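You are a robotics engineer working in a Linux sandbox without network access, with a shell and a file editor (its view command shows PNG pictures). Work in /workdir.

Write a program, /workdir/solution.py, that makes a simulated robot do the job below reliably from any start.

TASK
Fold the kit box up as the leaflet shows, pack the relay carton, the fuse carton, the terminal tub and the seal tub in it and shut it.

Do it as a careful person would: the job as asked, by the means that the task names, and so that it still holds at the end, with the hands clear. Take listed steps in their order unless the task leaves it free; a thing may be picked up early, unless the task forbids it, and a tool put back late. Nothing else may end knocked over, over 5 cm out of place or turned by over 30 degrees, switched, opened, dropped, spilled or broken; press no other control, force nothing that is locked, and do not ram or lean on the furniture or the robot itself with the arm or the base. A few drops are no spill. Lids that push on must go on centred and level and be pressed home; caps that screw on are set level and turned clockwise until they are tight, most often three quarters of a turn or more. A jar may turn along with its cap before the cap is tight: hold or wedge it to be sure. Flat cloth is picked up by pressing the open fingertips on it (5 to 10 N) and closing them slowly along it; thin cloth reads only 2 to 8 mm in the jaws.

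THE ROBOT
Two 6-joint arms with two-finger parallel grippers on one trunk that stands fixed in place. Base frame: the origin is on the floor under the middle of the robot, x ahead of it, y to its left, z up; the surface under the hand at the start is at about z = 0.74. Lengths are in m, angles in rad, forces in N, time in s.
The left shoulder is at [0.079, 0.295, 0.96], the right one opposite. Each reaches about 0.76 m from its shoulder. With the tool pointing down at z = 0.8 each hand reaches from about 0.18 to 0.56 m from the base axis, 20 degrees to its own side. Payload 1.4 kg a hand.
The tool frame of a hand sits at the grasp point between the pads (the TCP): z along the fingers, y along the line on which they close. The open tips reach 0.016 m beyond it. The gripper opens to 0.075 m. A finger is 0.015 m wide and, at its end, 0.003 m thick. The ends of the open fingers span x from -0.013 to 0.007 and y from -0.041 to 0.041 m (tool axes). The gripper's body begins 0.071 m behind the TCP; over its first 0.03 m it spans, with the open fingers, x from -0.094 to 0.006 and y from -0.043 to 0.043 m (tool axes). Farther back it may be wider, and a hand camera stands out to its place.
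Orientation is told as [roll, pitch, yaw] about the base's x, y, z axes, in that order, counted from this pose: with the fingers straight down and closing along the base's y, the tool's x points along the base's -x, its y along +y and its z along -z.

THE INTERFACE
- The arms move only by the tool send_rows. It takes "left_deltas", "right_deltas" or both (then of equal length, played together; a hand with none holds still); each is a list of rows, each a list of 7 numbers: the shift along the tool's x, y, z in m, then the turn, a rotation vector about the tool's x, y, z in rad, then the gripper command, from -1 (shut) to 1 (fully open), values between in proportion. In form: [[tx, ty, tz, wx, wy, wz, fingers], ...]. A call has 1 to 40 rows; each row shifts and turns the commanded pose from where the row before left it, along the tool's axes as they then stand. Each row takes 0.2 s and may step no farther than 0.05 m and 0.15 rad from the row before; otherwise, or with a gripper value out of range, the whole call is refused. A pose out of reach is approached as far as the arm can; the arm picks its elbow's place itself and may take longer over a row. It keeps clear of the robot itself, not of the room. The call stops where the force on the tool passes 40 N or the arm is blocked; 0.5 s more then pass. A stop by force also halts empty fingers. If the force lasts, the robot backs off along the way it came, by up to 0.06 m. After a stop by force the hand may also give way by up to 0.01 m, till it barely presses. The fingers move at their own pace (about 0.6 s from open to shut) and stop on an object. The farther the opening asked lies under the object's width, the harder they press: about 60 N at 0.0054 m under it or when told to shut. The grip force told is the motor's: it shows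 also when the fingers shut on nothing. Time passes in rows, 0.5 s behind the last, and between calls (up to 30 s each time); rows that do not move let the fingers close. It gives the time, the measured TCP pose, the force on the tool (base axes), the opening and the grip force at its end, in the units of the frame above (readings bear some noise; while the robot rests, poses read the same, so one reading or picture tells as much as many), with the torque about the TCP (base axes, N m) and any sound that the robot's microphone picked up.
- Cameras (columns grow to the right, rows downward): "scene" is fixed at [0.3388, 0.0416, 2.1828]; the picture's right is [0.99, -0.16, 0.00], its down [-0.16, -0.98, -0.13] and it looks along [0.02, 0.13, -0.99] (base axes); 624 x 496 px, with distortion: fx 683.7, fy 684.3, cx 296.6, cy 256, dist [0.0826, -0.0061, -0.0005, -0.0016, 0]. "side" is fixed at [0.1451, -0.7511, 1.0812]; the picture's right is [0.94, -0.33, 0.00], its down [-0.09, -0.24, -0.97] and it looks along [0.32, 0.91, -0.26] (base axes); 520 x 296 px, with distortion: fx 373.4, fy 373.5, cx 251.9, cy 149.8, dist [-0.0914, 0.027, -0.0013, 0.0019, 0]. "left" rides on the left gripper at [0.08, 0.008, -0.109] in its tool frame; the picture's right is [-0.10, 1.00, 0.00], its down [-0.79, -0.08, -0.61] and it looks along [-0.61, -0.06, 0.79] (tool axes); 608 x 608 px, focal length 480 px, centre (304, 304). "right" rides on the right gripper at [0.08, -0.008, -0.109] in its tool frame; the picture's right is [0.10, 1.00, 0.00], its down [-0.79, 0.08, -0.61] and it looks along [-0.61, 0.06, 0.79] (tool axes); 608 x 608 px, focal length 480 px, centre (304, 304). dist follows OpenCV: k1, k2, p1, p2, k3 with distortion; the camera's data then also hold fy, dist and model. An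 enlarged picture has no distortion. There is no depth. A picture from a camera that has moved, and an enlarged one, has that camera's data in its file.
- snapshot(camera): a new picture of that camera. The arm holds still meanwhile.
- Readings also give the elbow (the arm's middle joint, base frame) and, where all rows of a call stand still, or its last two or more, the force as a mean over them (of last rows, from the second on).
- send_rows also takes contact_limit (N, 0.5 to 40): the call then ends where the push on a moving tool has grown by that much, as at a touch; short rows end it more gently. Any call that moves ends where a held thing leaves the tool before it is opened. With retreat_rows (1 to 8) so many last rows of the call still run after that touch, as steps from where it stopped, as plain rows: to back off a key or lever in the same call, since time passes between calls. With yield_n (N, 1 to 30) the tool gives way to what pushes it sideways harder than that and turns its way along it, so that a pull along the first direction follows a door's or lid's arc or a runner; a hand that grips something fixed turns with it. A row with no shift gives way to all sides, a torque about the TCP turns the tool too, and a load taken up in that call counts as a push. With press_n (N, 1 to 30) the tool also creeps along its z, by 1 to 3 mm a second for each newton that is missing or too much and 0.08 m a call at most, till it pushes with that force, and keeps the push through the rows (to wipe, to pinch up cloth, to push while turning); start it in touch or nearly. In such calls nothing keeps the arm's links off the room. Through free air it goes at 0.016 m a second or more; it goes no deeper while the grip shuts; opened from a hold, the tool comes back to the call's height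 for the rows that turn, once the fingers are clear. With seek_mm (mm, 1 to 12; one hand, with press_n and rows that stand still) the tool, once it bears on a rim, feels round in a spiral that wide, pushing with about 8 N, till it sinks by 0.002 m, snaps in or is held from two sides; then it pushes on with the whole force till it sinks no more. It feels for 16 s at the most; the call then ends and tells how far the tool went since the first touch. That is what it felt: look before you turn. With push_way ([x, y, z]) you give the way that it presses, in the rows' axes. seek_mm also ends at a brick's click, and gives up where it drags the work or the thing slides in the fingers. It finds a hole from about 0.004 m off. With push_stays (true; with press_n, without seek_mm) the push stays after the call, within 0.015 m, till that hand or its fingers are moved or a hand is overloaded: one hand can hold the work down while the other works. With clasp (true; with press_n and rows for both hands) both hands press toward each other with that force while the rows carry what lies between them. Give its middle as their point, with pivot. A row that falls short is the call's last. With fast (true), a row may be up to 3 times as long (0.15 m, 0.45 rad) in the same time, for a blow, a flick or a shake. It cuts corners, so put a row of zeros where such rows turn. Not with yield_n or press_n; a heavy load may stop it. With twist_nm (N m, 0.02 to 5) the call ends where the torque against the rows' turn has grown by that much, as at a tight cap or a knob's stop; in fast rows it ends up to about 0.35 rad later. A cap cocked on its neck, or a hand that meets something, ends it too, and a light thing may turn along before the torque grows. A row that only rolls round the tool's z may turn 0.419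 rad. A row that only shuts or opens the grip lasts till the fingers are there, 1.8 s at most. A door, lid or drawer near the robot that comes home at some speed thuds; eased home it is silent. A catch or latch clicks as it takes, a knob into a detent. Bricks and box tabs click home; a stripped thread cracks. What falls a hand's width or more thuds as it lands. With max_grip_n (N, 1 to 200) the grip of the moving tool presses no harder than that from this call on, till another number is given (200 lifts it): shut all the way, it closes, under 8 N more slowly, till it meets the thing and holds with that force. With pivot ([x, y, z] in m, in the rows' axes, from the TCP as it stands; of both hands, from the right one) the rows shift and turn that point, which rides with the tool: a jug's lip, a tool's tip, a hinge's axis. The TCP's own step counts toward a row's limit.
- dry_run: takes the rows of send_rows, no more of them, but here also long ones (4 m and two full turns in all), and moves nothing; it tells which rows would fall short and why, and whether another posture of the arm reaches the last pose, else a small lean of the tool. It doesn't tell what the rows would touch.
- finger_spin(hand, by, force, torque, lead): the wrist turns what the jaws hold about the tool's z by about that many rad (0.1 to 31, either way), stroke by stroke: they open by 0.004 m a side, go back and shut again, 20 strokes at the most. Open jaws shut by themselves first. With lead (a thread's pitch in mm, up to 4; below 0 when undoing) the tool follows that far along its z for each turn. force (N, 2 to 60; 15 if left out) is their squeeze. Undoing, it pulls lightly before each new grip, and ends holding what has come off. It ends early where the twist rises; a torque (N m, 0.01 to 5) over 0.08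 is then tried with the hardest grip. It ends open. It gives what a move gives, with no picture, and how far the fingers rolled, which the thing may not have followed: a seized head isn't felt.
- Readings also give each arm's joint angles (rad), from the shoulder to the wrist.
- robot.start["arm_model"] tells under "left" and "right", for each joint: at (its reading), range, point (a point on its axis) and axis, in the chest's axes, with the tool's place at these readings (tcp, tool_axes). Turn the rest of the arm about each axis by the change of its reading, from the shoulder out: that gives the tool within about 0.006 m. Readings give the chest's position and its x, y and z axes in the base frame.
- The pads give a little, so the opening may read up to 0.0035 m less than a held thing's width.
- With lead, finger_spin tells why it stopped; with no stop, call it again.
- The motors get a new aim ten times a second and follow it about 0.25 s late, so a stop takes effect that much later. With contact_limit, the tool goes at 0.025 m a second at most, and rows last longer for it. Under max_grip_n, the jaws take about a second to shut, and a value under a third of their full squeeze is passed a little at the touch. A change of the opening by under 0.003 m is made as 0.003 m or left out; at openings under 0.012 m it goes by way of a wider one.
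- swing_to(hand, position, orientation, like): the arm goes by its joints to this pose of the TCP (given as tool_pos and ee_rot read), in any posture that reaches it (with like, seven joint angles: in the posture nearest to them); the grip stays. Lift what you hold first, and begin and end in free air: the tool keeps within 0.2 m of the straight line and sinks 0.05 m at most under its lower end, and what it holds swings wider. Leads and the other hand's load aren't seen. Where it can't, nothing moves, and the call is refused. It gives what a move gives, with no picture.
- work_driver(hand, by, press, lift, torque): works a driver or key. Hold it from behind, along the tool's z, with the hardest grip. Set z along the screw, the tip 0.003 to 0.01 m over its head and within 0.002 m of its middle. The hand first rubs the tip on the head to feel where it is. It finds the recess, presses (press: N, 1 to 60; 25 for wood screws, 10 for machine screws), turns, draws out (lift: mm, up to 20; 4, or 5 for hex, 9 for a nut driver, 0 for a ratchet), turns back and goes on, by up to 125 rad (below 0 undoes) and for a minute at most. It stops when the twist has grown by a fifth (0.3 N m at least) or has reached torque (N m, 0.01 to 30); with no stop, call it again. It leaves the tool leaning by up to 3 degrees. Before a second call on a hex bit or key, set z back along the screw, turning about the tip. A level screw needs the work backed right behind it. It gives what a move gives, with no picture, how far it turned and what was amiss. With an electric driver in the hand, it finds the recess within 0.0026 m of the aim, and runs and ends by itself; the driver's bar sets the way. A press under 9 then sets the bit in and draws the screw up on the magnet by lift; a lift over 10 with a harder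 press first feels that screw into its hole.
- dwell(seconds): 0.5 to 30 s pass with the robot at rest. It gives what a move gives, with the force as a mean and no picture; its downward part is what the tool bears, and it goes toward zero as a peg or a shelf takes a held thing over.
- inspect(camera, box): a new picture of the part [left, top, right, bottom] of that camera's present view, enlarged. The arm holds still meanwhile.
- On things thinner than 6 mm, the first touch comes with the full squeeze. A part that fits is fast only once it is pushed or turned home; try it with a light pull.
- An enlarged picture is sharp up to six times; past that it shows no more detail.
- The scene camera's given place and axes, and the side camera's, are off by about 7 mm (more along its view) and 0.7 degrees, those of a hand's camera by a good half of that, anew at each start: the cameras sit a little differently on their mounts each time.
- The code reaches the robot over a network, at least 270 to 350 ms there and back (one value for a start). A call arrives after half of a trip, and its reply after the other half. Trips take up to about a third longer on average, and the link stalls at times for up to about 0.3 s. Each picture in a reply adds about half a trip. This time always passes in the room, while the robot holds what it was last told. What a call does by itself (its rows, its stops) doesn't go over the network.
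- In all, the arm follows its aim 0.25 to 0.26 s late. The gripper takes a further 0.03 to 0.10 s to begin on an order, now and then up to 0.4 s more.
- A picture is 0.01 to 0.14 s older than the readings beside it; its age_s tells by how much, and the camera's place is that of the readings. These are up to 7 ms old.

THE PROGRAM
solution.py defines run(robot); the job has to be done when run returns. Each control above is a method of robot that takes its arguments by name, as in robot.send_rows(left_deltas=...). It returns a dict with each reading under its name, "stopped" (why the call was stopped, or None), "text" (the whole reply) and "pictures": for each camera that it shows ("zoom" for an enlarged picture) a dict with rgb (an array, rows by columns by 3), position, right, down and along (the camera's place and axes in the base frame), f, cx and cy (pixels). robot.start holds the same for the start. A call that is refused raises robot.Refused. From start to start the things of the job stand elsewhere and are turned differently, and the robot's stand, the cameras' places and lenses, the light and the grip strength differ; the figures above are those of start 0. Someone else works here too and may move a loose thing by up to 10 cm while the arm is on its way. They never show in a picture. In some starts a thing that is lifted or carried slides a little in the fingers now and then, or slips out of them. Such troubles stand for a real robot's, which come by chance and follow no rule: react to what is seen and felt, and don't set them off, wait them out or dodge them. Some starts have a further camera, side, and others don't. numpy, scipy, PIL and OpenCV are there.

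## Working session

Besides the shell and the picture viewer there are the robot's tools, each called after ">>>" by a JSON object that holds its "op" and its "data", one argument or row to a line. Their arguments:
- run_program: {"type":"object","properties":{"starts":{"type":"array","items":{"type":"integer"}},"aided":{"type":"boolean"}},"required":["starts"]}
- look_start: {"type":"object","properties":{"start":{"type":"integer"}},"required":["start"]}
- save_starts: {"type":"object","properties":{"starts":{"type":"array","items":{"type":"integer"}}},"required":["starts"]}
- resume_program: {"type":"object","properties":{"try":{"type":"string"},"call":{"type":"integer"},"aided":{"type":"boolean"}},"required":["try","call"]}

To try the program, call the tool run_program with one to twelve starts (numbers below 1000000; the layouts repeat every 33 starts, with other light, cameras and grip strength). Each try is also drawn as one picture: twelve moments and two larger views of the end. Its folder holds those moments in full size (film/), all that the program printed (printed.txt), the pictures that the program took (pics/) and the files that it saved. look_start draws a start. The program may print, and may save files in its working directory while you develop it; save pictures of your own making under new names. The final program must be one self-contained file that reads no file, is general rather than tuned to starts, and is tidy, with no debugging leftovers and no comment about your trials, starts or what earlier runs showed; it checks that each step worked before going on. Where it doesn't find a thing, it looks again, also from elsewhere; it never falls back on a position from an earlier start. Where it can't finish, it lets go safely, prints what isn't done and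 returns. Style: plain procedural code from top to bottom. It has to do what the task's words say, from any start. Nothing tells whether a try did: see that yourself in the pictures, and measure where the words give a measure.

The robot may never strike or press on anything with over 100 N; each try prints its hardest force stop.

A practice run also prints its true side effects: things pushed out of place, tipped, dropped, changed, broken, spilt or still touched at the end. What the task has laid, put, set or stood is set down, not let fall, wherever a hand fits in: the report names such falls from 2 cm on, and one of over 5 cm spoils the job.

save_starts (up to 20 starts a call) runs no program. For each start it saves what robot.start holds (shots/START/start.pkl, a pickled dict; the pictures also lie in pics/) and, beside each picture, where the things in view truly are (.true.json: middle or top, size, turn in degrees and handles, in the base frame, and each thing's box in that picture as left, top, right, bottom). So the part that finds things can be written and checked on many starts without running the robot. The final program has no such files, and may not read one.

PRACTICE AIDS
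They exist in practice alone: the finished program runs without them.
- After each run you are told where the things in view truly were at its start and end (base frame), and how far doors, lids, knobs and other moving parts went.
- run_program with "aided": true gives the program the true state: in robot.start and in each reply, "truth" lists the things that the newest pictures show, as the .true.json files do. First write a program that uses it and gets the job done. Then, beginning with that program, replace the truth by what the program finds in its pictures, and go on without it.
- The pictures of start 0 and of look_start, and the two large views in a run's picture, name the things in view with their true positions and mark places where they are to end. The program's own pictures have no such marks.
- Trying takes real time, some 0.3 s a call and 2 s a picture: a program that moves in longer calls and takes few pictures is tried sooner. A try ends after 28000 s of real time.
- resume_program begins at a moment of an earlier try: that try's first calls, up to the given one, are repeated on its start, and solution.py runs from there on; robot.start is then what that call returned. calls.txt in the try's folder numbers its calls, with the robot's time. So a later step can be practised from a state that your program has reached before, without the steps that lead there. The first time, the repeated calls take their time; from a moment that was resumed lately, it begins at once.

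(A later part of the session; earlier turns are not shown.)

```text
truly, at the start (base frame, m): kit box middle [0.446, -0.079, 0.741], turned -85.0 degrees; relay carton middle [0.315, 0.139, 0.755], turned -105.0 degrees; kit box inside top [0.448, -0.079, 0.743], turned -85.0 degrees; fuse carton middle [0.383, 0.135, 0.75], turned 44.0 degrees; terminal tub middle [0.546, -0.31, 0.753], turned 24.0 degrees; seal tub middle [0.387, -0.278, 0.751], turned 27.0 degrees; kit box left front ear middle [0.348, 0.022, 0.741], turned to -0.0 degrees (shut 90.0, open 0.0); kit box left side middle [0.438, 0.029, 0.741], turned to 0.0 degrees (shut 90.0, open 0.0); kit box wall top middle [0.333, -0.088, 0.741], turned to -0.0 degrees (shut 90.0, open 0.0); kit box inner wall middle [0.309, -0.09, 0.741], turned to 0.0 degrees (shut 90.0, open 0.0); kit box front wall middle [0.358, -0.086, 0.741], turned to -0.0 degrees (shut 90.0, open 0.0); kit box left back ear middle [0.525, 0.036, 0.741], turned to 0.0 degrees (shut 90.0, open 0.0); kit box back wall middle [0.534, -0.072, 0.741], turned to -0.0 degrees (shut 90.0, open 0.0); kit box right front ear middle [0.365, -0.194, 0.741], turned to -0.0 degrees (shut 90.0, open 0.0); kit box left lid wing middle [0.612, 0.033, 0.741], turned to 0.0 degrees (shut 90.0, open 0.0); kit box right side middle [0.455, -0.187, 0.741], turned to 0.0 degrees (shut 90.0, open 0.0)
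truly, at the end (base frame, m): kit box middle [0.384, 0.008, 0.741], turned -89.0 degrees; relay carton middle [0.407, 0.047, 0.758], turned -89.0 degrees; kit box inside top [0.386, 0.008, 0.743], turned -89.0 degrees; fuse carton middle [0.361, 0.044, 0.753], turned -90.0 degrees; terminal tub middle [0.403, -0.036, 0.756], turned 117.0 degrees; seal tub middle [0.361, -0.009, 0.754], turned -79.0 degrees; kit box left front ear middle [0.32, 0.067, 0.763], turned to 89.5 degrees (shut 90.0, open 0.0); kit box left side middle [0.383, 0.095, 0.763], turned to 89.0 degrees (shut 90.0, open 0.0); kit box right front ear middle [0.321, -0.052, 0.763], turned to 89.5 degrees (shut 90.0, open 0.0); kit box left lid wing middle [0.387, 0.089, 0.769], turned to 94.0 degrees (shut 90.0, open 0.0); kit box right side middle [0.385, -0.079, 0.763], turned to 89.0 degrees (shut 90.0, open 0.0); kit box right lid wing middle [0.389, -0.072, 0.769], turned to 98.0 degrees (shut 90.0, open 0.0); kit box wall top middle [0.32, 0.007, 0.785], turned to 79.5 degrees (shut 90.0, open 0.0); kit box front wall middle [0.317, 0.007, 0.763], turned to 89.4 degrees (shut 90.0, open 0.0); kit box lid flap middle [0.329, 0.007, 0.768], turned to 87.0 degrees (shut 90.0, open 0.0); kit box inner wall middle [0.324, 0.007, 0.765], turned to 99.4 degrees (shut 90.0, open 0.0)
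truly, parts that move: kit box left front ear turns from 90 (shut) to 0 (open) degrees: -0 at the start, -27.9 to 145.6 on the way, 89.5 at the end; kit box left side turns from 90 (shut) to 0 (open) degrees: 0 at the start, 0 to 146.4 on the way, 89 at the end; kit box wall top turns from 90 (shut) to 0 (open) degrees: -0 at the start, -0 to 98.1 on the way, 79.5 at the end; kit box inner wall turns from 90 (shut) to 0 (open) degrees: 0 at the start, 0 to 110.4 on the way, 99.4 at the end; kit box front wall turns from 90 (shut) to 0 (open) degrees: -0 at the start, -0 to 91.1 on the way, 89.4 at the end; kit box left back ear turns from 90 (shut) to 0 (open) degrees: 0 at the start, -27.9 to 150 on the way, 89.4 at the end; kit box back wall turns from 90 (shut) to 0 (open) degrees: -0 at the start, -0.4 to 90.6 on the way, 87 at the end; kit box right front ear turns from 90 (shut) to 0 (open) degrees: -0 at the start, -19 to 140.3 on the way, 89.5 at the end
The box is folded, packed and shut.

start 407: the program ran to its end; ended at 1217 s after 528 calls; force stops 0; side effects: none; picture: runs/103_start407/film.png
truly, at the start (base frame, m): kit box middle [0.421, -0.098, 0.741], turned -110.0 degrees; relay carton middle [0.316, 0.098, 0.755], turned 32.0 degrees; kit box inside top [0.422, -0.099, 0.743], turned -110.0 degrees; fuse carton middle [0.44, 0.095, 0.75], turned 149.0 degrees; terminal tub middle [0.487, -0.398, 0.753], turned -129.0 degrees; seal tub middle [0.307, -0.311, 0.751], turned 62.0 degrees; kit box inner wall middle [0.292, -0.05, 0.741], turned to 0.0 degrees (shut 90.0, open 0.0); kit box left front ear middle [0.374, 0.034, 0.741], turned to -0.0 degrees (shut 90.0, open 0.0); kit box wall top middle [0.315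, -0.059, 0.741], turned to -0.0 degrees (shut 90.0, open 0.0); kit box front wall middle [0.338, -0.067, 0.741], turned to -0.0 degrees (shut 90.0, open 0.0); kit box right side middle [0.383, -0.2, 0.741], turned to 0.0 degrees (shut 90.0, open 0.0); kit box left side middle [0.458, 0.003, 0.741], turned to 0.0 degrees (shut 90.0, open 0.0); kit box right front ear middle [0.298, -0.168, 0.741], turned to -0.0 degrees (shut 90.0, open 0.0); kit box right back ear middle [0.465, -0.23, 0.741], turned to 0.0 degrees (shut 90.0, open 0.0); kit box right lid wing middle [0.55, -0.251, 0.741], turned to 0.0 degrees (shut 90.0, open 0.0); kit box left back ear middle [0.54, -0.028, 0.741], turned to 0.0 degrees (shut 90.0, open 0.0)
truly, at the end (base frame, m): kit box middle [0.383, 0.001, 0.741], turned -91.0 degrees; relay carton middle [0.405, 0.036, 0.758], turned -91.0 degrees; kit box inside top [0.384, 0.001, 0.743], turned -91.0 degrees; fuse carton middle [0.358, 0.043, 0.753], turned 89.0 degrees; terminal tub middle [0.401, -0.045, 0.756], turned 157.0 degrees; seal tub middle [0.359, -0.017, 0.754], turned -41.0 degrees; kit box left front ear middle [0.32, 0.062, 0.763], turned to 89.5 degrees (shut 90.0, open 0.0); kit box right front ear middle [0.318, -0.057, 0.763], turned to 89.5 degrees (shut 90.0, open 0.0); kit box left side middle [0.384, 0.088, 0.763], turned to 89.0 degrees (shut 90.0, open 0.0); kit box right side middle [0.381, -0.085, 0.763], turned to 89.0 degrees (shut 90.0, open 0.0); kit box left lid wing middle [0.388, 0.082, 0.769], turned to 95.9 degrees (shut 90.0, open 0.0); kit box right lid wing middle [0.386, -0.078, 0.769], turned to 97.8 degrees (shut 90.0, open 0.0); kit box wall top middle [0.319, 0.003, 0.785], turned to 79.3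 degrees (shut 90.0, open 0.0); kit box front wall middle [0.316, 0.003, 0.763], turned to 89.4 degrees (shut 90.0, open 0.0); kit box lid flap middle [0.327, 0.002, 0.768], turned to 87.0 degrees (shut 90.0, open 0.0); kit box inner wall middle [0.323, 0.002, 0.765], turned to 99.5 degrees (shut 90.0, open 0.0)
truly, parts that move: kit box inner wall turns from 90 (shut) to 0 (open) degrees: 0 at the start, 0 to 110.4 on the way, 99.5 at the end; kit box left front ear turns from 90 (shut) to 0 (open) degrees: -0 at the start, -20.5 to 145.7 on the way, 89.5 at the end; kit box wall top turns from 90 (shut) to 0 (open) degrees: -0 at the start, -0 to 98.4 on the way, 79.3 at the end; kit box front wall turns from 90 (shut) to 0 (open) degrees: -0 at the start, -0 to 91.7 on the way, 89.4 at the end; kit box right side turns from 90 (shut) to 0 (open) degrees: 0 at the start, 0 to 140.4 on the way, 89 at the end; kit box left side turns from 90 (shut) to 0 (open) degrees: 0 at the start, -0.1 to 143.3 on the way, 89 at the end; kit box right front ear turns from 90 (shut) to 0 (open) degrees: -0 at the start, -12.7 to 149.7 on the way, 89.5 at the end; kit box right back ear turns from 90 (shut) to 0 (open) degrees: 0 at the start, -12.7 to 156 on the way, 89.3 at the end
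The box is folded, packed and shut.

start 408: the program ran to its end; ended at 1181 s after 498 calls; force stops 0; side effects: none; picture: runs/103_start408/film.png
truly, at the start (base frame, m): kit box middle [0.395, -0.071, 0.741], turned -67.0 degrees; relay carton middle [0.469, 0.17, 0.755], turned 135.0 degrees; kit box inside top [0.397, -0.07, 0.743], turned -67.0 degrees; fuse carton middle [0.388, 0.239, 0.75], turned -174.0 degrees; terminal tub middle [0.587, -0.222, 0.753], turned 114.0 degrees; seal tub middle [0.331, -0.324, 0.751], turned 92.0 degrees; kit box left front ear middle [0.27, -0.007, 0.741], turned to -0.0 degrees (shut 90.0, open 0.0); kit box left side middle [0.353, 0.028, 0.741], turned to 0.0 degrees (shut 90.0, open 0.0); kit box left back ear middle [0.434, 0.062, 0.741], turned to 0.0 degrees (shut 90.0, open 0.0); kit box front wall middle [0.314, -0.106, 0.741], turned to -0.0 degrees (shut 90.0, open 0.0); kit box wall top middle [0.291, -0.115, 0.741], turned to -0.0 degrees (shut 90.0, open 0.0); kit box inner wall middle [0.269, -0.125, 0.741], turned to -0.0 degrees (shut 90.0, open 0.0); kit box back wall middle [0.477, -0.037, 0.741], turned to -0.0 degrees (shut 90.0, open 0.0); kit box left lid wing middle [0.517, 0.087, 0.741], turned to 0.0 degrees (shut 90.0, open 0.0); kit box right front ear middle [0.354, -0.206, 0.741], turned to -0.0 degrees (shut 90.0, open 0.0); kit box lid middle [0.553, -0.004, 0.741], turned to -0.0 degrees (shut 90.0, open 0.0)
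truly, at the end (base frame, m): kit box middle [0.373, 0.0, 0.741], turned -90.0 degrees; relay carton middle [0.396, 0.035, 0.758], turned 90.0 degrees; kit box inside top [0.375, 0.0, 0.743], turned -90.0 degrees; fuse carton middle [0.349, 0.035, 0.753], turned 89.0 degrees; terminal tub middle [0.394, -0.047, 0.756], turned -33.0 degrees; kit box left front ear middle [0.31, 0.06, 0.763], turned to 89.5 degrees (shut 90.0, open 0.0); kit box left side middle [0.374, 0.087, 0.763], turned to 89.0 degrees (shut 90.0, open 0.0); kit box right front ear middle [0.31, -0.06, 0.763], turned to 89.5 degrees (shut 90.0, open 0.0); kit box left lid wing middle [0.378, 0.08, 0.769], turned to 97.5 degrees (shut 90.0, open 0.0); kit box right side middle [0.373, -0.087, 0.763], turned to 89.0 degrees (shut 90.0, open 0.0); kit box right lid wing middle [0.377, -0.081, 0.769], turned to 95.4 degrees (shut 90.0, open 0.0); kit box wall top middle [0.31, 0.0, 0.785], turned to 78.9 degrees (shut 90.0, open 0.0); kit box front wall middle [0.307, 0.0, 0.763], turned to 89.4 degrees (shut 90.0, open 0.0); kit box lid flap middle [0.318, 0.0, 0.768], turned to 87.1 degrees (shut 90.0, open 0.0); kit box inner wall middle [0.314, 0.0, 0.765], turned to 100.0 degrees (shut 90.0, open 0.0); kit box left back ear middle [0.437, 0.062, 0.763], turned to 89.3 degrees (shut 90.0, open 0.0)
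truly, parts that move: kit box left front ear turns from 90 (shut) to 0 (open) degrees: -0 at the start, -27.2 to 143.8 on the way, 89.5 at the end; kit box left side turns from 90 (shut) to 0 (open) degrees: 0 at the start, 0 to 145.7 on the way, 89 at the end; kit box left back ear turns from 90 (shut) to 0 (open) degrees: 0 at the start, -27.2 to 155.5 on the way, 89.3 at the end; kit box front wall turns from 90 (shut) to 0 (open) degrees: -0 at the start, -0 to 91.7 on the way, 89.4 at the end; kit box wall top turns from 90 (shut) to 0 (open) degrees: -0 at the start, -0 to 98.4 on the way, 78.9 at the end; kit box inner wall turns from 90 (shut) to 0 (open) degrees: -0 at the start, -0 to 110.9 on the way, 100 at the end; kit box back wall turns from 90 (shut) to 0 (open) degrees: -0 at the start, -0.4 to 90.6 on the way, 87.3 at the end; kit box left lid wing turns from 90 (shut) to 0 (open) degrees: 0 at the start, 0 to 165.8 on the way, 97.5 at the end
The box is folded, packed and shut.

start 409: the program ran to its end; ended at 1307 s after 539 calls; force stops 0; side effects: none; picture: runs/103_start409/film.png
truly, at the start (base frame, m): kit box middle [0.466, -0.166, 0.741], turned 33.0 degrees; relay carton middle [0.527, 0.093, 0.755], turned 128.0 degrees; kit box inside top [0.465, -0.164, 0.743], turned 33.0 degrees; fuse carton middle [0.44, 0.223, 0.75], turned -175.0 degrees; terminal tub middle [0.442, -0.394, 0.753], turned -168.0 degrees; seal tub middle [0.376, -0.433, 0.751], turned -33.0 degrees; kit box left front ear middle [0.425, -0.301, 0.741], turned to -0.0 degrees (shut 90.0, open 0.0); kit box lid flap middle [0.328, 0.043, 0.741], turned to 0.0 degrees (shut 90.0, open 0.0); kit box left side middle [0.375,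 -0.225, 0.741], turned to 0.0 degrees (shut 90.0, open 0.0); kit box right lid wing middle [0.452, 0.033, 0.741], turned to 0.0 degrees (shut 90.0, open 0.0)
truly, at the end (base frame, m): kit box middle [0.38, 0.011, 0.741], turned -90.0 degrees; relay carton middle [0.403, 0.051, 0.758], turned 90.0 degrees; kit box inside top [0.382, 0.011, 0.743], turned -90.0 degrees; fuse carton middle [0.356, 0.05, 0.753], turned 90.0 degrees; terminal tub middle [0.401, -0.033, 0.756], turned 116.0 degrees; seal tub middle [0.36, -0.011, 0.754], turned -106.0 degrees; kit box left front ear middle [0.317, 0.071, 0.763], turned to 89.5 degrees (shut 90.0, open 0.0); kit box left side middle [0.38, 0.098, 0.763], turned to 89.0 degrees (shut 90.0, open 0.0); kit box left lid wing middle [0.384, 0.091, 0.769], turned to 98.1 degrees (shut 90.0, open 0.0); kit box right front ear middle [0.317, -0.049, 0.763], turned to 89.5 degrees (shut 90.0, open 0.0); kit box right side middle [0.381, -0.076, 0.763], turned to 89.0 degrees (shut 90.0, open 0.0); kit box right lid wing middle [0.385, -0.068, 0.769], turned to 97.8 degrees (shut 90.0, open 0.0); kit box wall top middle [0.317, 0.011, 0.785], turned to 76.6 degrees (shut 90.0, open 0.0); kit box front wall middle [0.313, 0.011, 0.763], turned to 89.5 degrees (shut 90.0, open 0.0); kit box lid flap middle [0.325, 0.011, 0.769], turned to 87.1 degrees (shut 90.0, open 0.0); kit box inner wall middle [0.32, 0.011, 0.765], turned to 102.2 degrees (shut 90.0, open 0.0)
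truly, parts that move: kit box left front ear turns from 90 (shut) to 0 (open) degrees: -0 at the start, -20.8 to 146 on the way, 89.5 at the end; kit box lid flap turns from 90 (shut) to 0 (open) degrees: 0 at the start, -1.4 to 116.7 on the way, 87.1 at the end; kit box left side turns from 90 (shut) to 0 (open) degrees: 0 at the start, -0.1 to 143.4 on the way, 89 at the end; kit box right lid wing turns from 90 (shut) to 0 (open) degrees: 0 at the start, 0 to 166.2 on the way, 97.8 at the end; kit box lid turns from 90 (shut) to 0 (open) degrees: -0 at the start, -0 to 92.3 on the way, 92.3 at the end; kit box left lid wing turns from 90 (shut) to 0 (open) degrees: 0 at the start, -0.3 to 165.5 on the way, 98.1 at the end; kit box left back ear turns from 90 (shut) to 0 (open) degrees: 0 at the start, -20.8 to 156 on the way, 89.3 at the end; kit box back wall turns from 90 (shut) to 0 (open) degrees: -0 at the start, -0.5 to 90.7 on the way, 87 at the end
The box is folded, packed and shut.

start 410: the program ran to its end; ended at 1500 s after 640 calls; force stops 0; side effects: none; picture: runs/103_start410/film.png
truly, at the start (base frame, m): kit box middle [0.354, -0.181, 0.741], turned -135.0 degrees; relay carton middle [0.291, 0.042, 0.755], turned -63.0 degrees; kit box inside top [0.355, -0.182, 0.743], turned -135.0 degrees; fuse carton middle [0.31, 0.263, 0.75], turned 76.0 degrees; terminal tub middle [0.287, -0.4, 0.753], turned 173.0 degrees; seal tub middle [0.253, -0.337, 0.751], turned -109.0 degrees; kit box inner wall middle [0.256, -0.084, 0.741], turned to 0.0 degrees (shut 90.0, open 0.0); kit box left front ear middle [0.365, -0.04, 0.741], turned to -0.0 degrees (shut 90.0, open 0.0); kit box wall top middle [0.273, -0.101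, 0.741], turned to -0.0 degrees (shut 90.0, open 0.0); kit box front wall middle [0.291, -0.119, 0.741], turned to -0.0 degrees (shut 90.0, open 0.0); kit box right back ear middle [0.341, -0.319, 0.741], turned to 0.0 degrees (shut 90.0, open 0.0); kit box right lid wing middle [0.409, -0.373, 0.741], turned to 0.0 degrees (shut 90.0, open 0.0); kit box left side middle [0.43, -0.104, 0.741], turned to 0.0 degrees (shut 90.0, open 0.0); kit box right side middle [0.278, -0.258, 0.741], turned to 0.0 degrees (shut 90.0, open 0.0); kit box right front ear middle [0.214, -0.194, 0.741], turned to -0.0 degrees (shut 90.0, open 0.0); kit box back wall middle [0.417, -0.243, 0.741], turned to -0.0 degrees (shut 90.0, open 0.0)
truly, at the end (base frame, m): kit box middle [0.359, -0.154, 0.741], turned -93.0 degrees; relay carton middle [0.384, -0.118, 0.758], turned -95.0 degrees; kit box inside top [0.361, -0.154, 0.743], turned -93.0 degrees; fuse carton middle [0.339, -0.115, 0.753], turned 87.0 degrees; kit box right front ear middle [0.292, -0.21, 0.763], turned to 89.5 degrees (shut 90.0, open 0.0); kit box wall top middle [0.295, -0.15, 0.785], turned to 79.4 degrees (shut 90.0, open 0.0); kit box right side middle [0.354, -0.24, 0.763], turned to 89.1 degrees (shut 90.0, open 0.0); kit box right lid wing middle [0.359, -0.236, 0.769], turned to 89.5 degrees (shut 90.0, open 0.0); kit box front wall middle [0.292, -0.15, 0.763], turned to 89.4 degrees (shut 90.0, open 0.0); kit box lid flap middle [0.304, -0.151, 0.768], turned to 86.6 degrees (shut 90.0, open 0.0); kit box inner wall middle [0.299, -0.151, 0.765], turned to 99.5 degrees (shut 90.0, open 0.0); kit box lid middle [0.366, -0.154, 0.785], turned to 92.8 degrees (shut 90.0, open 0.0); kit box right back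 ear middle [0.419, -0.219, 0.763], turned to 89.6 degrees (shut 90.0, open 0.0); kit box left front ear middle [0.299, -0.091, 0.763], turned to 89.5 degrees (shut 90.0, open 0.0); kit box back wall middle [0.426, -0.157, 0.763], turned to 87.1 degrees (shut 90.0, open 0.0); kit box left lid wing middle [0.367, -0.074, 0.769], turned to 97.2 degrees (shut 90.0, open 0.0)
truly, parts that move: kit box inner wall turns from 90 (shut) to 0 (open) degrees: 0 at the start, 0 to 110 on the way, 99.5 at the end; kit box left front ear turns from 90 (shut) to 0 (open) degrees: -0 at the start, -25.4 to 139 on the way, 89.5 at the end; kit box wall top turns from 90 (shut) to 0 (open) degrees: -0 at the start, -0 to 97.7 on the way, 79.4 at the end; kit box front wall turns from 90 (shut) to 0 (open) degrees: -0 at the start, -0 to 91.9 on the way, 89.4 at the end; kit box right back ear turns from 90 (shut) to 0 (open) degrees: 0 at the start, -17.8 to 155.1 on the way, 89.6 at the end; kit box right lid wing turns from 90 (shut) to 0 (open) degrees: 0 at the start, -0.1 to 163.9 on the way, 89.5 at the end; kit box left side turns from 90 (shut) to 0 (open) degrees: 0 at the start, -0.1 to 145.1 on the way, 89.1 at the end; kit box right side turns from 90 (shut) to 0 (open) degrees: 0 at the start, 0 to 142.3 on the way, 89.1 at the end
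The box is folded, packed and shut.

start 411: the program ran to its end; ended at 1230 s after 539 calls; force stops 0; side effects: none; picture: runs/103_start411/film.png
truly, at the start (base frame, m): kit box middle [0.414, -0.096, 0.741], turned -93.0 degrees; relay carton middle [0.433, 0.107, 0.755], turned 157.0 degrees; kit box inside top [0.416, -0.096, 0.743], turned -93.0 degrees; fuse carton middle [0.311, 0.1, 0.75], turned 127.0 degrees; terminal tub middle [0.375, -0.299, 0.753], turned 160.0 degrees; seal tub middle [0.272, -0.447, 0.751], turned 164.0 degrees; kit box left front ear middle [0.33, 0.017, 0.741], turned to -0.0 degrees (shut 90.0, open 0.0); kit box inner wall middle [0.277, -0.088, 0.741], turned to 0.0 degrees (shut 90.0, open 0.0); kit box wall top middle [0.301, -0.09, 0.741], turned to -0.0 degrees (shut 90.0, open 0.0); kit box front wall middle [0.326, -0.091, 0.741], turned to -0.0 degrees (shut 90.0, open 0.0); kit box left side middle [0.42, 0.012, 0.741], turned to 0.0 degrees (shut 90.0, open 0.0); kit box right front ear middle [0.318, -0.199, 0.741], turned to -0.0 degrees (shut 90.0, open 0.0); kit box right side middle [0.408, -0.204, 0.741], turned to 0.0 degrees (shut 90.0, open 0.0); kit box left back ear middle [0.508, 0.007, 0.741], turned to 0.0 degrees (shut 90.0, open 0.0); kit box back wall middle [0.502, -0.101, 0.741], turned to -0.0 degrees (shut 90.0, open 0.0); kit box right back ear middle [0.496, -0.209, 0.741], turned to 0.0 degrees (shut 90.0, open 0.0)
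truly, at the end (base frame, m): kit box middle [0.384, -0.007, 0.741], turned -93.0 degrees; relay carton middle [0.407, 0.03, 0.758], turned 87.0 degrees; kit box inside top [0.386, -0.007, 0.743], turned -93.0 degrees; fuse carton middle [0.361, 0.029, 0.753], turned 86.0 degrees; terminal tub middle [0.402, -0.053, 0.756], turned 51.0 degrees; seal tub middle [0.359, -0.024, 0.754], turned -14.0 degrees; kit box right front ear middle [0.317, -0.063, 0.763], turned to 89.5 degrees (shut 90.0, open 0.0); kit box left front ear middle [0.324, 0.056, 0.763], turned to 89.5 degrees (shut 90.0, open 0.0); kit box right side middle [0.379, -0.094, 0.763], turned to 89.0 degrees (shut 90.0, open 0.0); kit box right lid wing middle [0.384, -0.089, 0.769], turned to 89.9 degrees (shut 90.0, open 0.0); kit box left side middle [0.389, 0.08, 0.763], turned to 89.0 degrees (shut 90.0, open 0.0); kit box left lid wing middle [0.393, 0.073, 0.769], turned to 97.9 degrees (shut 90.0, open 0.0); kit box wall top middle [0.32, -0.003, 0.785], turned to 79.1 degrees (shut 90.0, open 0.0); kit box front wall middle [0.317, -0.003, 0.763], turned to 89.4 degrees (shut 90.0, open 0.0); kit box inner wall middle [0.324, -0.004, 0.765], turned to 99.8 degrees (shut 90.0, open 0.0); kit box lid flap middle [0.329, -0.004, 0.768], turned to 86.9 degrees (shut 90.0, open 0.0)
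truly, parts that move: kit box left front ear turns from 90 (shut) to 0 (open) degrees: -0 at the start, -18.9 to 146.5 on the way, 89.5 at the end; kit box inner wall turns from 90 (shut) to 0 (open) degrees: 0 at the start, 0 to 109.8 on the way, 99.8 at the end; kit box wall top turns from 90 (shut) to 0 (open) degrees: -0 at the start, -0 to 98.4 on the way, 79.1 at the end; kit box front wall turns from 90 (shut) to 0 (open) degrees: -0 at the start, -0 to 91.3 on the way, 89.4 at the end; kit box left side turns from 90 (shut) to 0 (open) degrees: 0 at the start, 0 to 142.7 on the way, 89 at the end; kit box right front ear turns from 90 (shut) to 0 (open) degrees: -0 at the start, -25.6 to 139.6 on the way, 89.5 at the end; kit box right side turns from 90 (shut) to 0 (open) degrees: 0 at the start, -0.1 to 145.1 on the way, 89 at the end; kit box left back ear turns from 90 (shut) to 0 (open) degrees: 0 at the start, -18.9 to 157 on the way, 89.3 at the end
The box is folded, packed and shut.
```

```bash
cd /workdir
ls runs/103_start400; ls runs/103_start400/pics | tail -32 | tr '\n' ' '; tail -3 runs/103_start400/calls.txt | cut -c1-200; cat tools/mont.py
```

```text
calls.txt
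film
film.png
pics
printed.txt
solution.py
566_zoom.json 566_zoom.png 567_zoom.json 567_zoom.png 568_zoom.json 568_zoom.png 570_right.json 570_right.png 578_right.json 578_right.png 584_zoom.json 584_zoom.png 585_zoom.json 585_zoom.png 586_zoom.json 586_zoom.png 587_zoom.json 587_zoom.png 588_zoom.json 588_zoom.png 594_left.json 594_left.png 595_right.json 595_right.png 599_left.json 599_left.png 606_left.json 606_left.png 627_left.json 627_left.png 632_zoom.json 632_zoom.png 575 1349.9 s inspect
576 1353.7 s send_rows
577 1357.2 s send_rows
import sys,cv2,glob,numpy as np
# mont.py out cols size files...
out,cols,sz=sys.argv[1],int(sys.argv[2]),int(sys.argv[3]); fs=sys.argv[4:]
ims=[]
for f in fs:
    im=cv2.imread(f); k=sz/max(im.shape[:2]); im=cv2.resize(im,None,fx=k,fy=k,interpolation=cv2.INTER_AREA if k<1 else cv2.INTER_CUBIC)
    cv2.putText(im,f.split('/')[-1][:-4],(4,14),0,0.5,(255,255,255),1); ims.append(im)
H=max(i.shape[0] for i in ims);W=max(i.shape[1] for i in ims)
ims=[cv2.copyMakeBorder(i,0,H-i.shape[0],0,W-i.shape[1],0) for i in ims]
while len(ims)%cols: ims.append(ims[0]*0)
cv2.imwrite(out,np.vstack([np.hstack(ims[k:k+cols]) for k in range(0,len(ims),cols)]))
```

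```bash
cd /workdir; cat > tools/endviews.py <<'E'
"""endviews.py runprefix out : per try, the last overhead view of the packed box and the last one of the shut box"""
import sys,glob,cv2,numpy as np,os
rows=[]
for d in sorted(glob.glob('/workdir/runs/%s_*'%sys.argv[1])):
    fs=sorted(glob.glob(d+'/pics/*.png'),key=lambda f:int(os.path.basename(f).split('_')[0])); z=[k for k,f in enumerate(fs) if 'zoom' in f]
    runs=[k for k in z if all(k-j in z for j in range(4))]
    pair=[]
    for f,c in ((fs[runs[-1]],0.38),(fs[z[-1]],0.3)):
        im=cv2.imread(f); h,w=im.shape[:2]; r=int(c*h); im=cv2.resize(im[h//2-r:h//2+r,w//2-r:w//2+r],(200,200),interpolation=cv2.INTER_AREA); pair.append(im)
    im=np.hstack(pair); cv2.putText(im,d.split('start')[1],(4,16),0,0.6,(255,255,255),2); rows.append(im)
while len(rows)%3: rows.append(rows[0]*0)
cv2.imwrite(sys.argv[2],np.vstack([np.hstack(rows[k:k+3]) for k in range(0,len(rows),3)]))
E
python tools/endviews.py 103 /tmp/e103.png
```

```text
(no output)
```

View /tmp/e103.png

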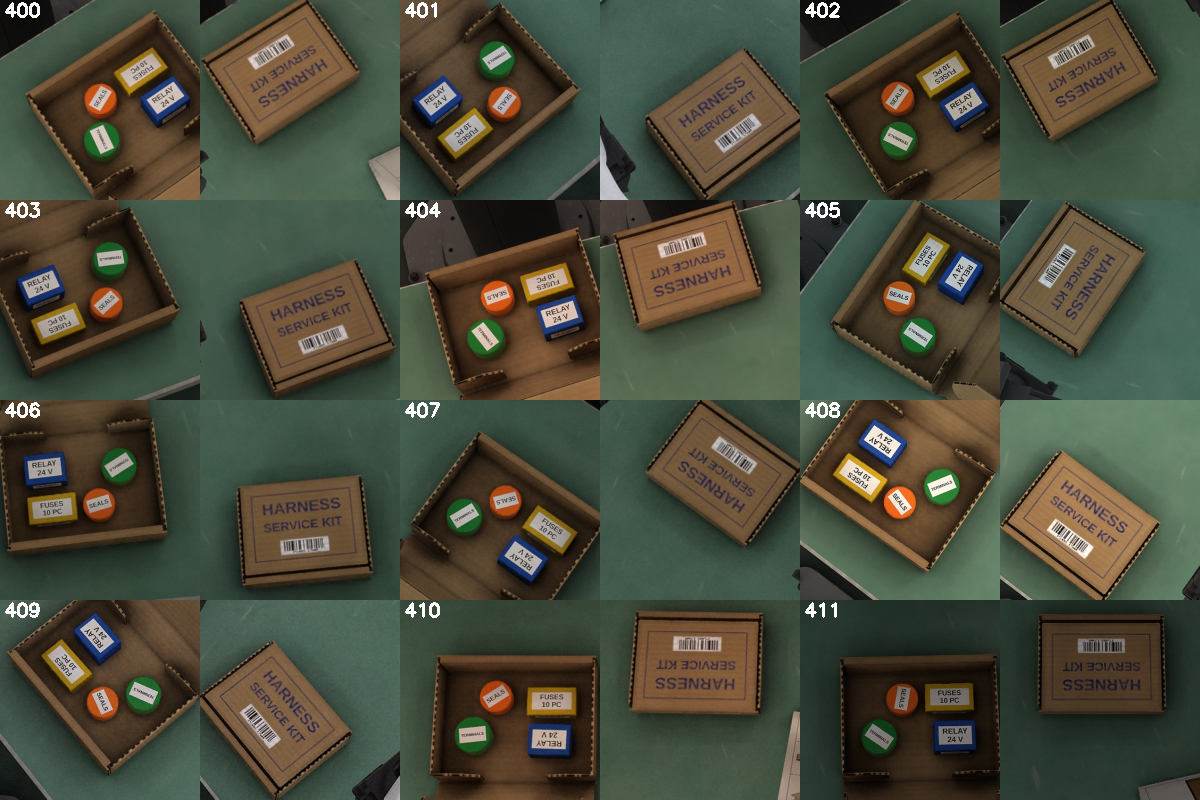

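```bash
cd /workdir; for d in runs/09[3-7]* runs/10[12]*; do l=$(grep "STAGE close_front" $d/log.txt 2>/dev/null | grep -o "top=[0-9]*"); [ -n "$l" ] && echo -n "${d#runs/}:$l "; done; echo; for r in 102_start315 102_start300; do sed -n '/BEGIN rolling/,/STAGE close_front/p' runs/$r/log.txt | grep -E "^\[[0-9]+\] (roll_front|work|lock_front|fold_front|TEXT|settle)" | sed -E 's/rside=[0-9]+ //; s/lside=[0-9]+ //; s/[rl][fb]e=[0-9]+ //g; s/ \([0-9 -]+y.*//' | cut -c1-150; echo; done
```

```text
093_start133:top=80 093_start136:top=80 093_start137:top=80 093_start141:top=80 093_start143:top=81 093_start147:top=80 093_start153:top=80 093_start154:top=80 093_start159:top=80 093_start160:top=80 093_start162:top=80 093_start164:top=81 095_start220:top=80 095_start225:top=80 095_start228:top=80 095_start235:top=80 096_start231:top=80 096_start240:top=80 097_start231:top=80 097_start250:top=80 097_start256:top=80 101_start179:top=80 102_start300:top=80 102_start301:top=80 102_start305:top=80 102_start310:top=80 102_start311:top=79 102_start315:top=79 102_start318:top=80 102_start319:top=80 102_start324:top=80 102_start327:top=80 102_start344:top=80 102_start377:top=80 
[310] settle L[ -50.2 -151.1   23.8] e[0.3 0.3 0.1] F[ 2  0 -2] w42 |
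[329] roll_front L[ -30.5 -155.3   37.5] e[-1.5  2.3 -2.7] F[-3 -2  0] w0 | front=35 top=1 inner=1
[331] roll_front L[-29.8 -60.2  67.7] e[-1.3  7.  -4.2] F[-2 -9  2] w32 | front=94 top=31 inner=12
[332] work L[-29.7 -57.   64.7] e[-1.2  5.9 -3.4] F[-1 -7  4] w36 | front=94 top=40 inner=12
[333] roll_front L[-27.7 -57.6  42. ] e[ 0.2 -3.1  4.7] F[ 1 -1 16] w47 | front=93 top=57 inner=31
[334] work L[-27.9 -58.8  40.5] e[-0.  -4.3  3.2] F[-1  0 14] w47 | front=92 top=59 inner=31
[335] work L[-29.  -50.2  41.6] e[ 2.  -1.2  2. ] F[-3 -8  9] w39 | front=92 top=63 inner=30
[336] work L[-29.4 -51.2  41.8] e[ 1.2 -2.5 11.2] F[-2 -9 17] w39 | front=92 top=63 inner=31
[337] work L[-29.7 -51.2  40.3] e[ 0.9 -2.6  9.6] F[ 0 -7 18] w39 | front=92 top=63 inner=33
[338] work L[-29.8 -51.3  38.8] e[ 0.9 -2.6  8.2] F[-2 -8 19] w39 | front=92 top=63 inner=35
[339] work L[-30.2 -51.8  37.1] e[ 0.4 -3.1  6.5] F[ 1 -5 21] w39 | front=92 top=63 inner=38
[340] work L[-30.8 -52.3  35.4] e[-0.2 -3.6  4.7] F[ 0 -6 22] w39 | front=92 top=62 inner=42
[341] work L[-28.8 -48.5  35.7] e[ 1.4  1.  10.8] F[-3 -9 12] w37 | front=91 top=60 inner=50
[342] work L[-29.1 -48.9  34.4] e[1.1 0.7 9.4] F[ 1 -5 16] w37 | front=91 top=61 inner=52
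[343] work L[-42.3 -50.4   5.1] e[-12.   -0.8 -19.8] F[ 2 -1  4] w36 | front=87 top=89 inner=54
[344] work L[-41.1 -52.9   6.1] e[-11.1  -0.4 -13.9] F[-1 -8 -1] w30 | front=88 top=89 inner=63
[346] work L[-41.5 -54.8   5.8] e[-11.5   1.2 -11.2] F[ 2  4 -1] w24 | front=90 top=87 inner=73
[348] work L[-42.  -57.2   7.4] e[-12.    1.8  -9.6] F[-1 -3 -4] w19 | front=89 top=72 inner=96
[350] lock_front L[-40.1 -63.5   7.3] e[-10.1  -3.5  -9.7] F[ 1  5 -5] w9 | front=90 top=70 inner=110
[351] lock_front L[-40.4 -63.1   7.5] e[-10.4  -3.1  -9.5] F[-2 -5 -3] w8 | front=90 top=72 inner=109
[352] lock_front R[ 51.1 -56.4  47.9] e[-0.9  5.6 -8.1] F[1 3 3] w0 | front=90 top=72 inner=108
[354] settle R[ 56.2 -73.1  51.7] e[  4.2 -11.1  -4.3] F[ 1  0 -1] w0 | front=90 top=72 inner=108
[355] lock_front R[ 55.1 -66.7  45.8] e[ 3.1 -4.7 -1.2] F[ 1 -1 12] w0 | front=90 top=72 inner=108
[356] lock_front L[-40.6 -63.1   8.6] e[-10.6  -3.1  -8.4] F[-2 -4 -1] w8 | front=90 top=72 inner=108
[357] lock_front R[ 56.9 -68.7  41.8] e[ 4.9 -6.7 -4.2] F[ 1 -2 28] w0 | front=90 top=72 inner=108
[358] lock_front R[ 55.2 -66.6  46. ] e[ 3.2 -4.6 -1. ] F[ 0  0 10] w0 | front=90 top=72 inner=108
[359] lock_front L[-40.4 -63.1   8.4] e[-10.4  -3.1  -8.6] F[-1 -2 -1] w8 | front=90 top=72 inner=108
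[360] lock_front R[ 57.1 -68.5  41.6] e[ 5.1 -6.5 -4.4] F[ 0 -3 28] w0 | front=90 top=72 inner=108
[361] lock_front R[ 55.2 -66.3  46.2] e[ 3.2 -4.3 -0.8] F[ 1  1 10] w0 | front=90 top=72 inner=108
[362] lock_front L[-40.4 -63.1   8.1] e[-10.4  -3.1  -8.9] F[-1  0 -1] w8 | front=90 top=72 inner=108
[363] lock_front R[ 57.2 -69.2  41.5] e[ 5.2 -7.2 -4.5] F[ 1  0 26] w0 | front=90 top=72 inner=108
[364] lock_front R[ 56.7 -63.6  48.2] e[ 4.7 -1.6 -8.8] F[ 0 -1 -2] w0 | front=90 top=72 inner=108
[367] lock_front L[-35.7 -60.3  11. ] e[-5.7 -0.3 -6. ] F[ 2  4 -2] w8 | front=90 top=72 inner=109
[368] lock_front L[-36.8 -60.6  11.4] e[-6.8 -0.6 -5.6] F[ 0 -2 -1] w8 | front=90 top=72 inner=109
[369] lock_front R[ 56.  -62.7  45.5] e[ 4.  -0.7 -1.5] F[ 1 -1 13] w0 | front=90 top=72 inner=109
[370] lock_front L[-37.4 -59.9  11. ] e[-7.4  0.1 -6. ] F[-2 -4  0] w9 | front=90 top=72 inner=108
[371] lock_front R[ 57.3 -65.3  40.8] e[ 5.3 -3.3 -5.2] F[ 1 -1 26] w0 | front=90 top=78 inner=102
[372] lock_front R[ 55.1 -62.8  45.1] e[ 3.1 -0.8 -1.9] F[ 1 -1  8] w0 | front=90 top=79 inner=102
[373] lock_front L[-37.6 -60.7  10.2] e[-7.6 -0.7 -6.8] F[-3 -3  0] w9 | front=90 top=79 inner=102
[374] TEXT ['heard: click, click']
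[374] lock_front R[ 57.2 -65.6  40.1] e[ 5.2 -3.6 -5.9] F[-1 -1 27] w0 | front=90 top=80 inner=100
[375] lock_front R[ 55.4 -62.6  46.9] e[  3.4  -0.6 -10.1] F[ 1 -2 -2] w0 | front=90 top=80 inner=100
[376] lock_front R[ 92.1 -62.1  74.7] e[  2.1  -0.1 -10.3] F[ 0  0 -1] w0 | front=90 top=80 inner=100
[377] fold_front L[-29.2 -71.8  65.9] e[ 0.8  3.2 -1.1] F[ 1  2 -2] w36 | front=89 top=79 inner=100

[230] settle L[ -48.5 -151.7   24.1] e[ 1.9 -0.4  0.4] F[ 1  0 -1] w42 | back=1
[249] roll_front L[ -27.7 -156.3   44.8] e[ 1.3 -1.9  0.2] F[-4 -1  1] w0 | front=38 top=1 inner=1
[251] roll_front L[-26.3 -57.9  71. ] e[ 2.2  9.3 -0.8] F[-1 -7  2] w32 | front=92 top=29 inner=13
[252] work L[-26.6 -54.9  68.1] e[ 2.  8. -0.] F[-1 -5  4] w36 | front=92 top=38 inner=13
[253] roll_front L[-24.  -60.   29.8] e[ 3.9 -5.6 -7.6] F[-1  0  6] w47 | front=86 top=95 inner=18
[254] work L[-24.9 -59.3  29.8] e[ 3.  -4.8 -7.5] F[2 3 5] w47 | front=86 top=95 inner=18
[255] work L[-27.4 -47.9  34.6] e[ 3.5  1.1 -5. ] F[ 0 -4  2] w39 | front=89 top=93 inner=12
[256] work L[-28.4 -46.8  28.3] e[ 2.2  1.9 -2.3] F[-1 -3  6] w39 | front=91 top=98 inner=18
[257] work L[-28.8 -46.6  26.4] e[1.5 2.9 1.5] F[-1 -5  7] w37 | front=91 top=98 inner=24
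[259] work L[-28.6 -48.4  24.2] e[1.4 4.1 4.2] F[-2 -7  7] w31 | front=91 top=98 inner=35
[261] work L[-28.8 -53.6  23.7] e[1.2 2.4 6.7] F[-1 -2  7] w22 | front=91 top=98 inner=51
[262] work L[-29.  -53.2  21.7] e[1.  2.8 4.7] F[0 0 8] w24 | front=91 top=98 inner=51
[263] work L[-28.7 -53.8  22.4] e[1.3 5.2 5.4] F[ 1 -1  3] w20 | front=90 top=96 inner=59
[264] work L[-28.8 -54.3  22.1] e[1.2 4.7 5.1] F[1 0 4] w20 | front=90 top=96 inner=59
[265] work L[-29.  -54.6  21.6] e[1.  4.4 4.6] F[2 0 6] w20 | front=90 top=96 inner=59
[267] lock_front L[-27.1 -59.1  22.6] e[2.9 0.9 5.6] F[0 1 4] w16 | front=88 top=85 inner=79
[268] lock_front L[-27.6 -60.3  22.4] e[ 2.4 -0.3  5.4] F[-1  0  3] w12 | front=89 top=74 inner=96
[269] lock_front L[-26.9 -61.4  22.6] e[ 3.1 -1.4  5.6] F[1 5 3] w11 | front=89 top=70 inner=104
[270] lock_front L[-26.7 -62.3  22.4] e[ 3.3 -2.3  5.4] F[-1 -5  4] w8 | front=90 top=71 inner=110
[271] lock_front R[ 56.8 -61.2  48.4] e[ 4.8  0.8 -7.6] F[1 1 3] w0 | front=90 top=71 inner=109
[273] settle R[ 53.2 -63.1  52.6] e[ 1.2 -1.1 -3.4] F[ 0  2 -2] w0 | front=90 top=71 inner=109
[274] lock_front R[ 55.1 -63.5  46.4] e[ 3.1 -1.5 -0.6] F[ 1 -2 13] w0 | front=90 top=71 inner=109
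[275] lock_front L[-26.9 -61.8  22.4] e[ 3.1 -1.8  5.4] F[ 0 -3  5] w9 | front=90 top=71 inner=109
[276] TEXT ['heard: click, click']
[276] lock_front R[ 57.5 -65.7  40.2] e[ 5.5 -3.7 -5.8] F[ 1 -2 26] w0 | front=90 top=80 inner=100
[277] lock_front R[ 56.  -62.1  48.4] e[ 4.  -0.1 -8.6] F[ 0  1 -2] w0 | front=90 top=81 inner=100
[278] lock_front R[ 92.4 -60.3  77.2] e[ 2.4  1.7 -7.8] F[ 0  2 -2] w0 | front=90 top=81 inner=100
[279] fold_front L[-30.8 -71.9  66.3] e[-0.8  3.1 -0.7] F[ 0  2 -2] w36 | front=89 top=80 inner=98
```

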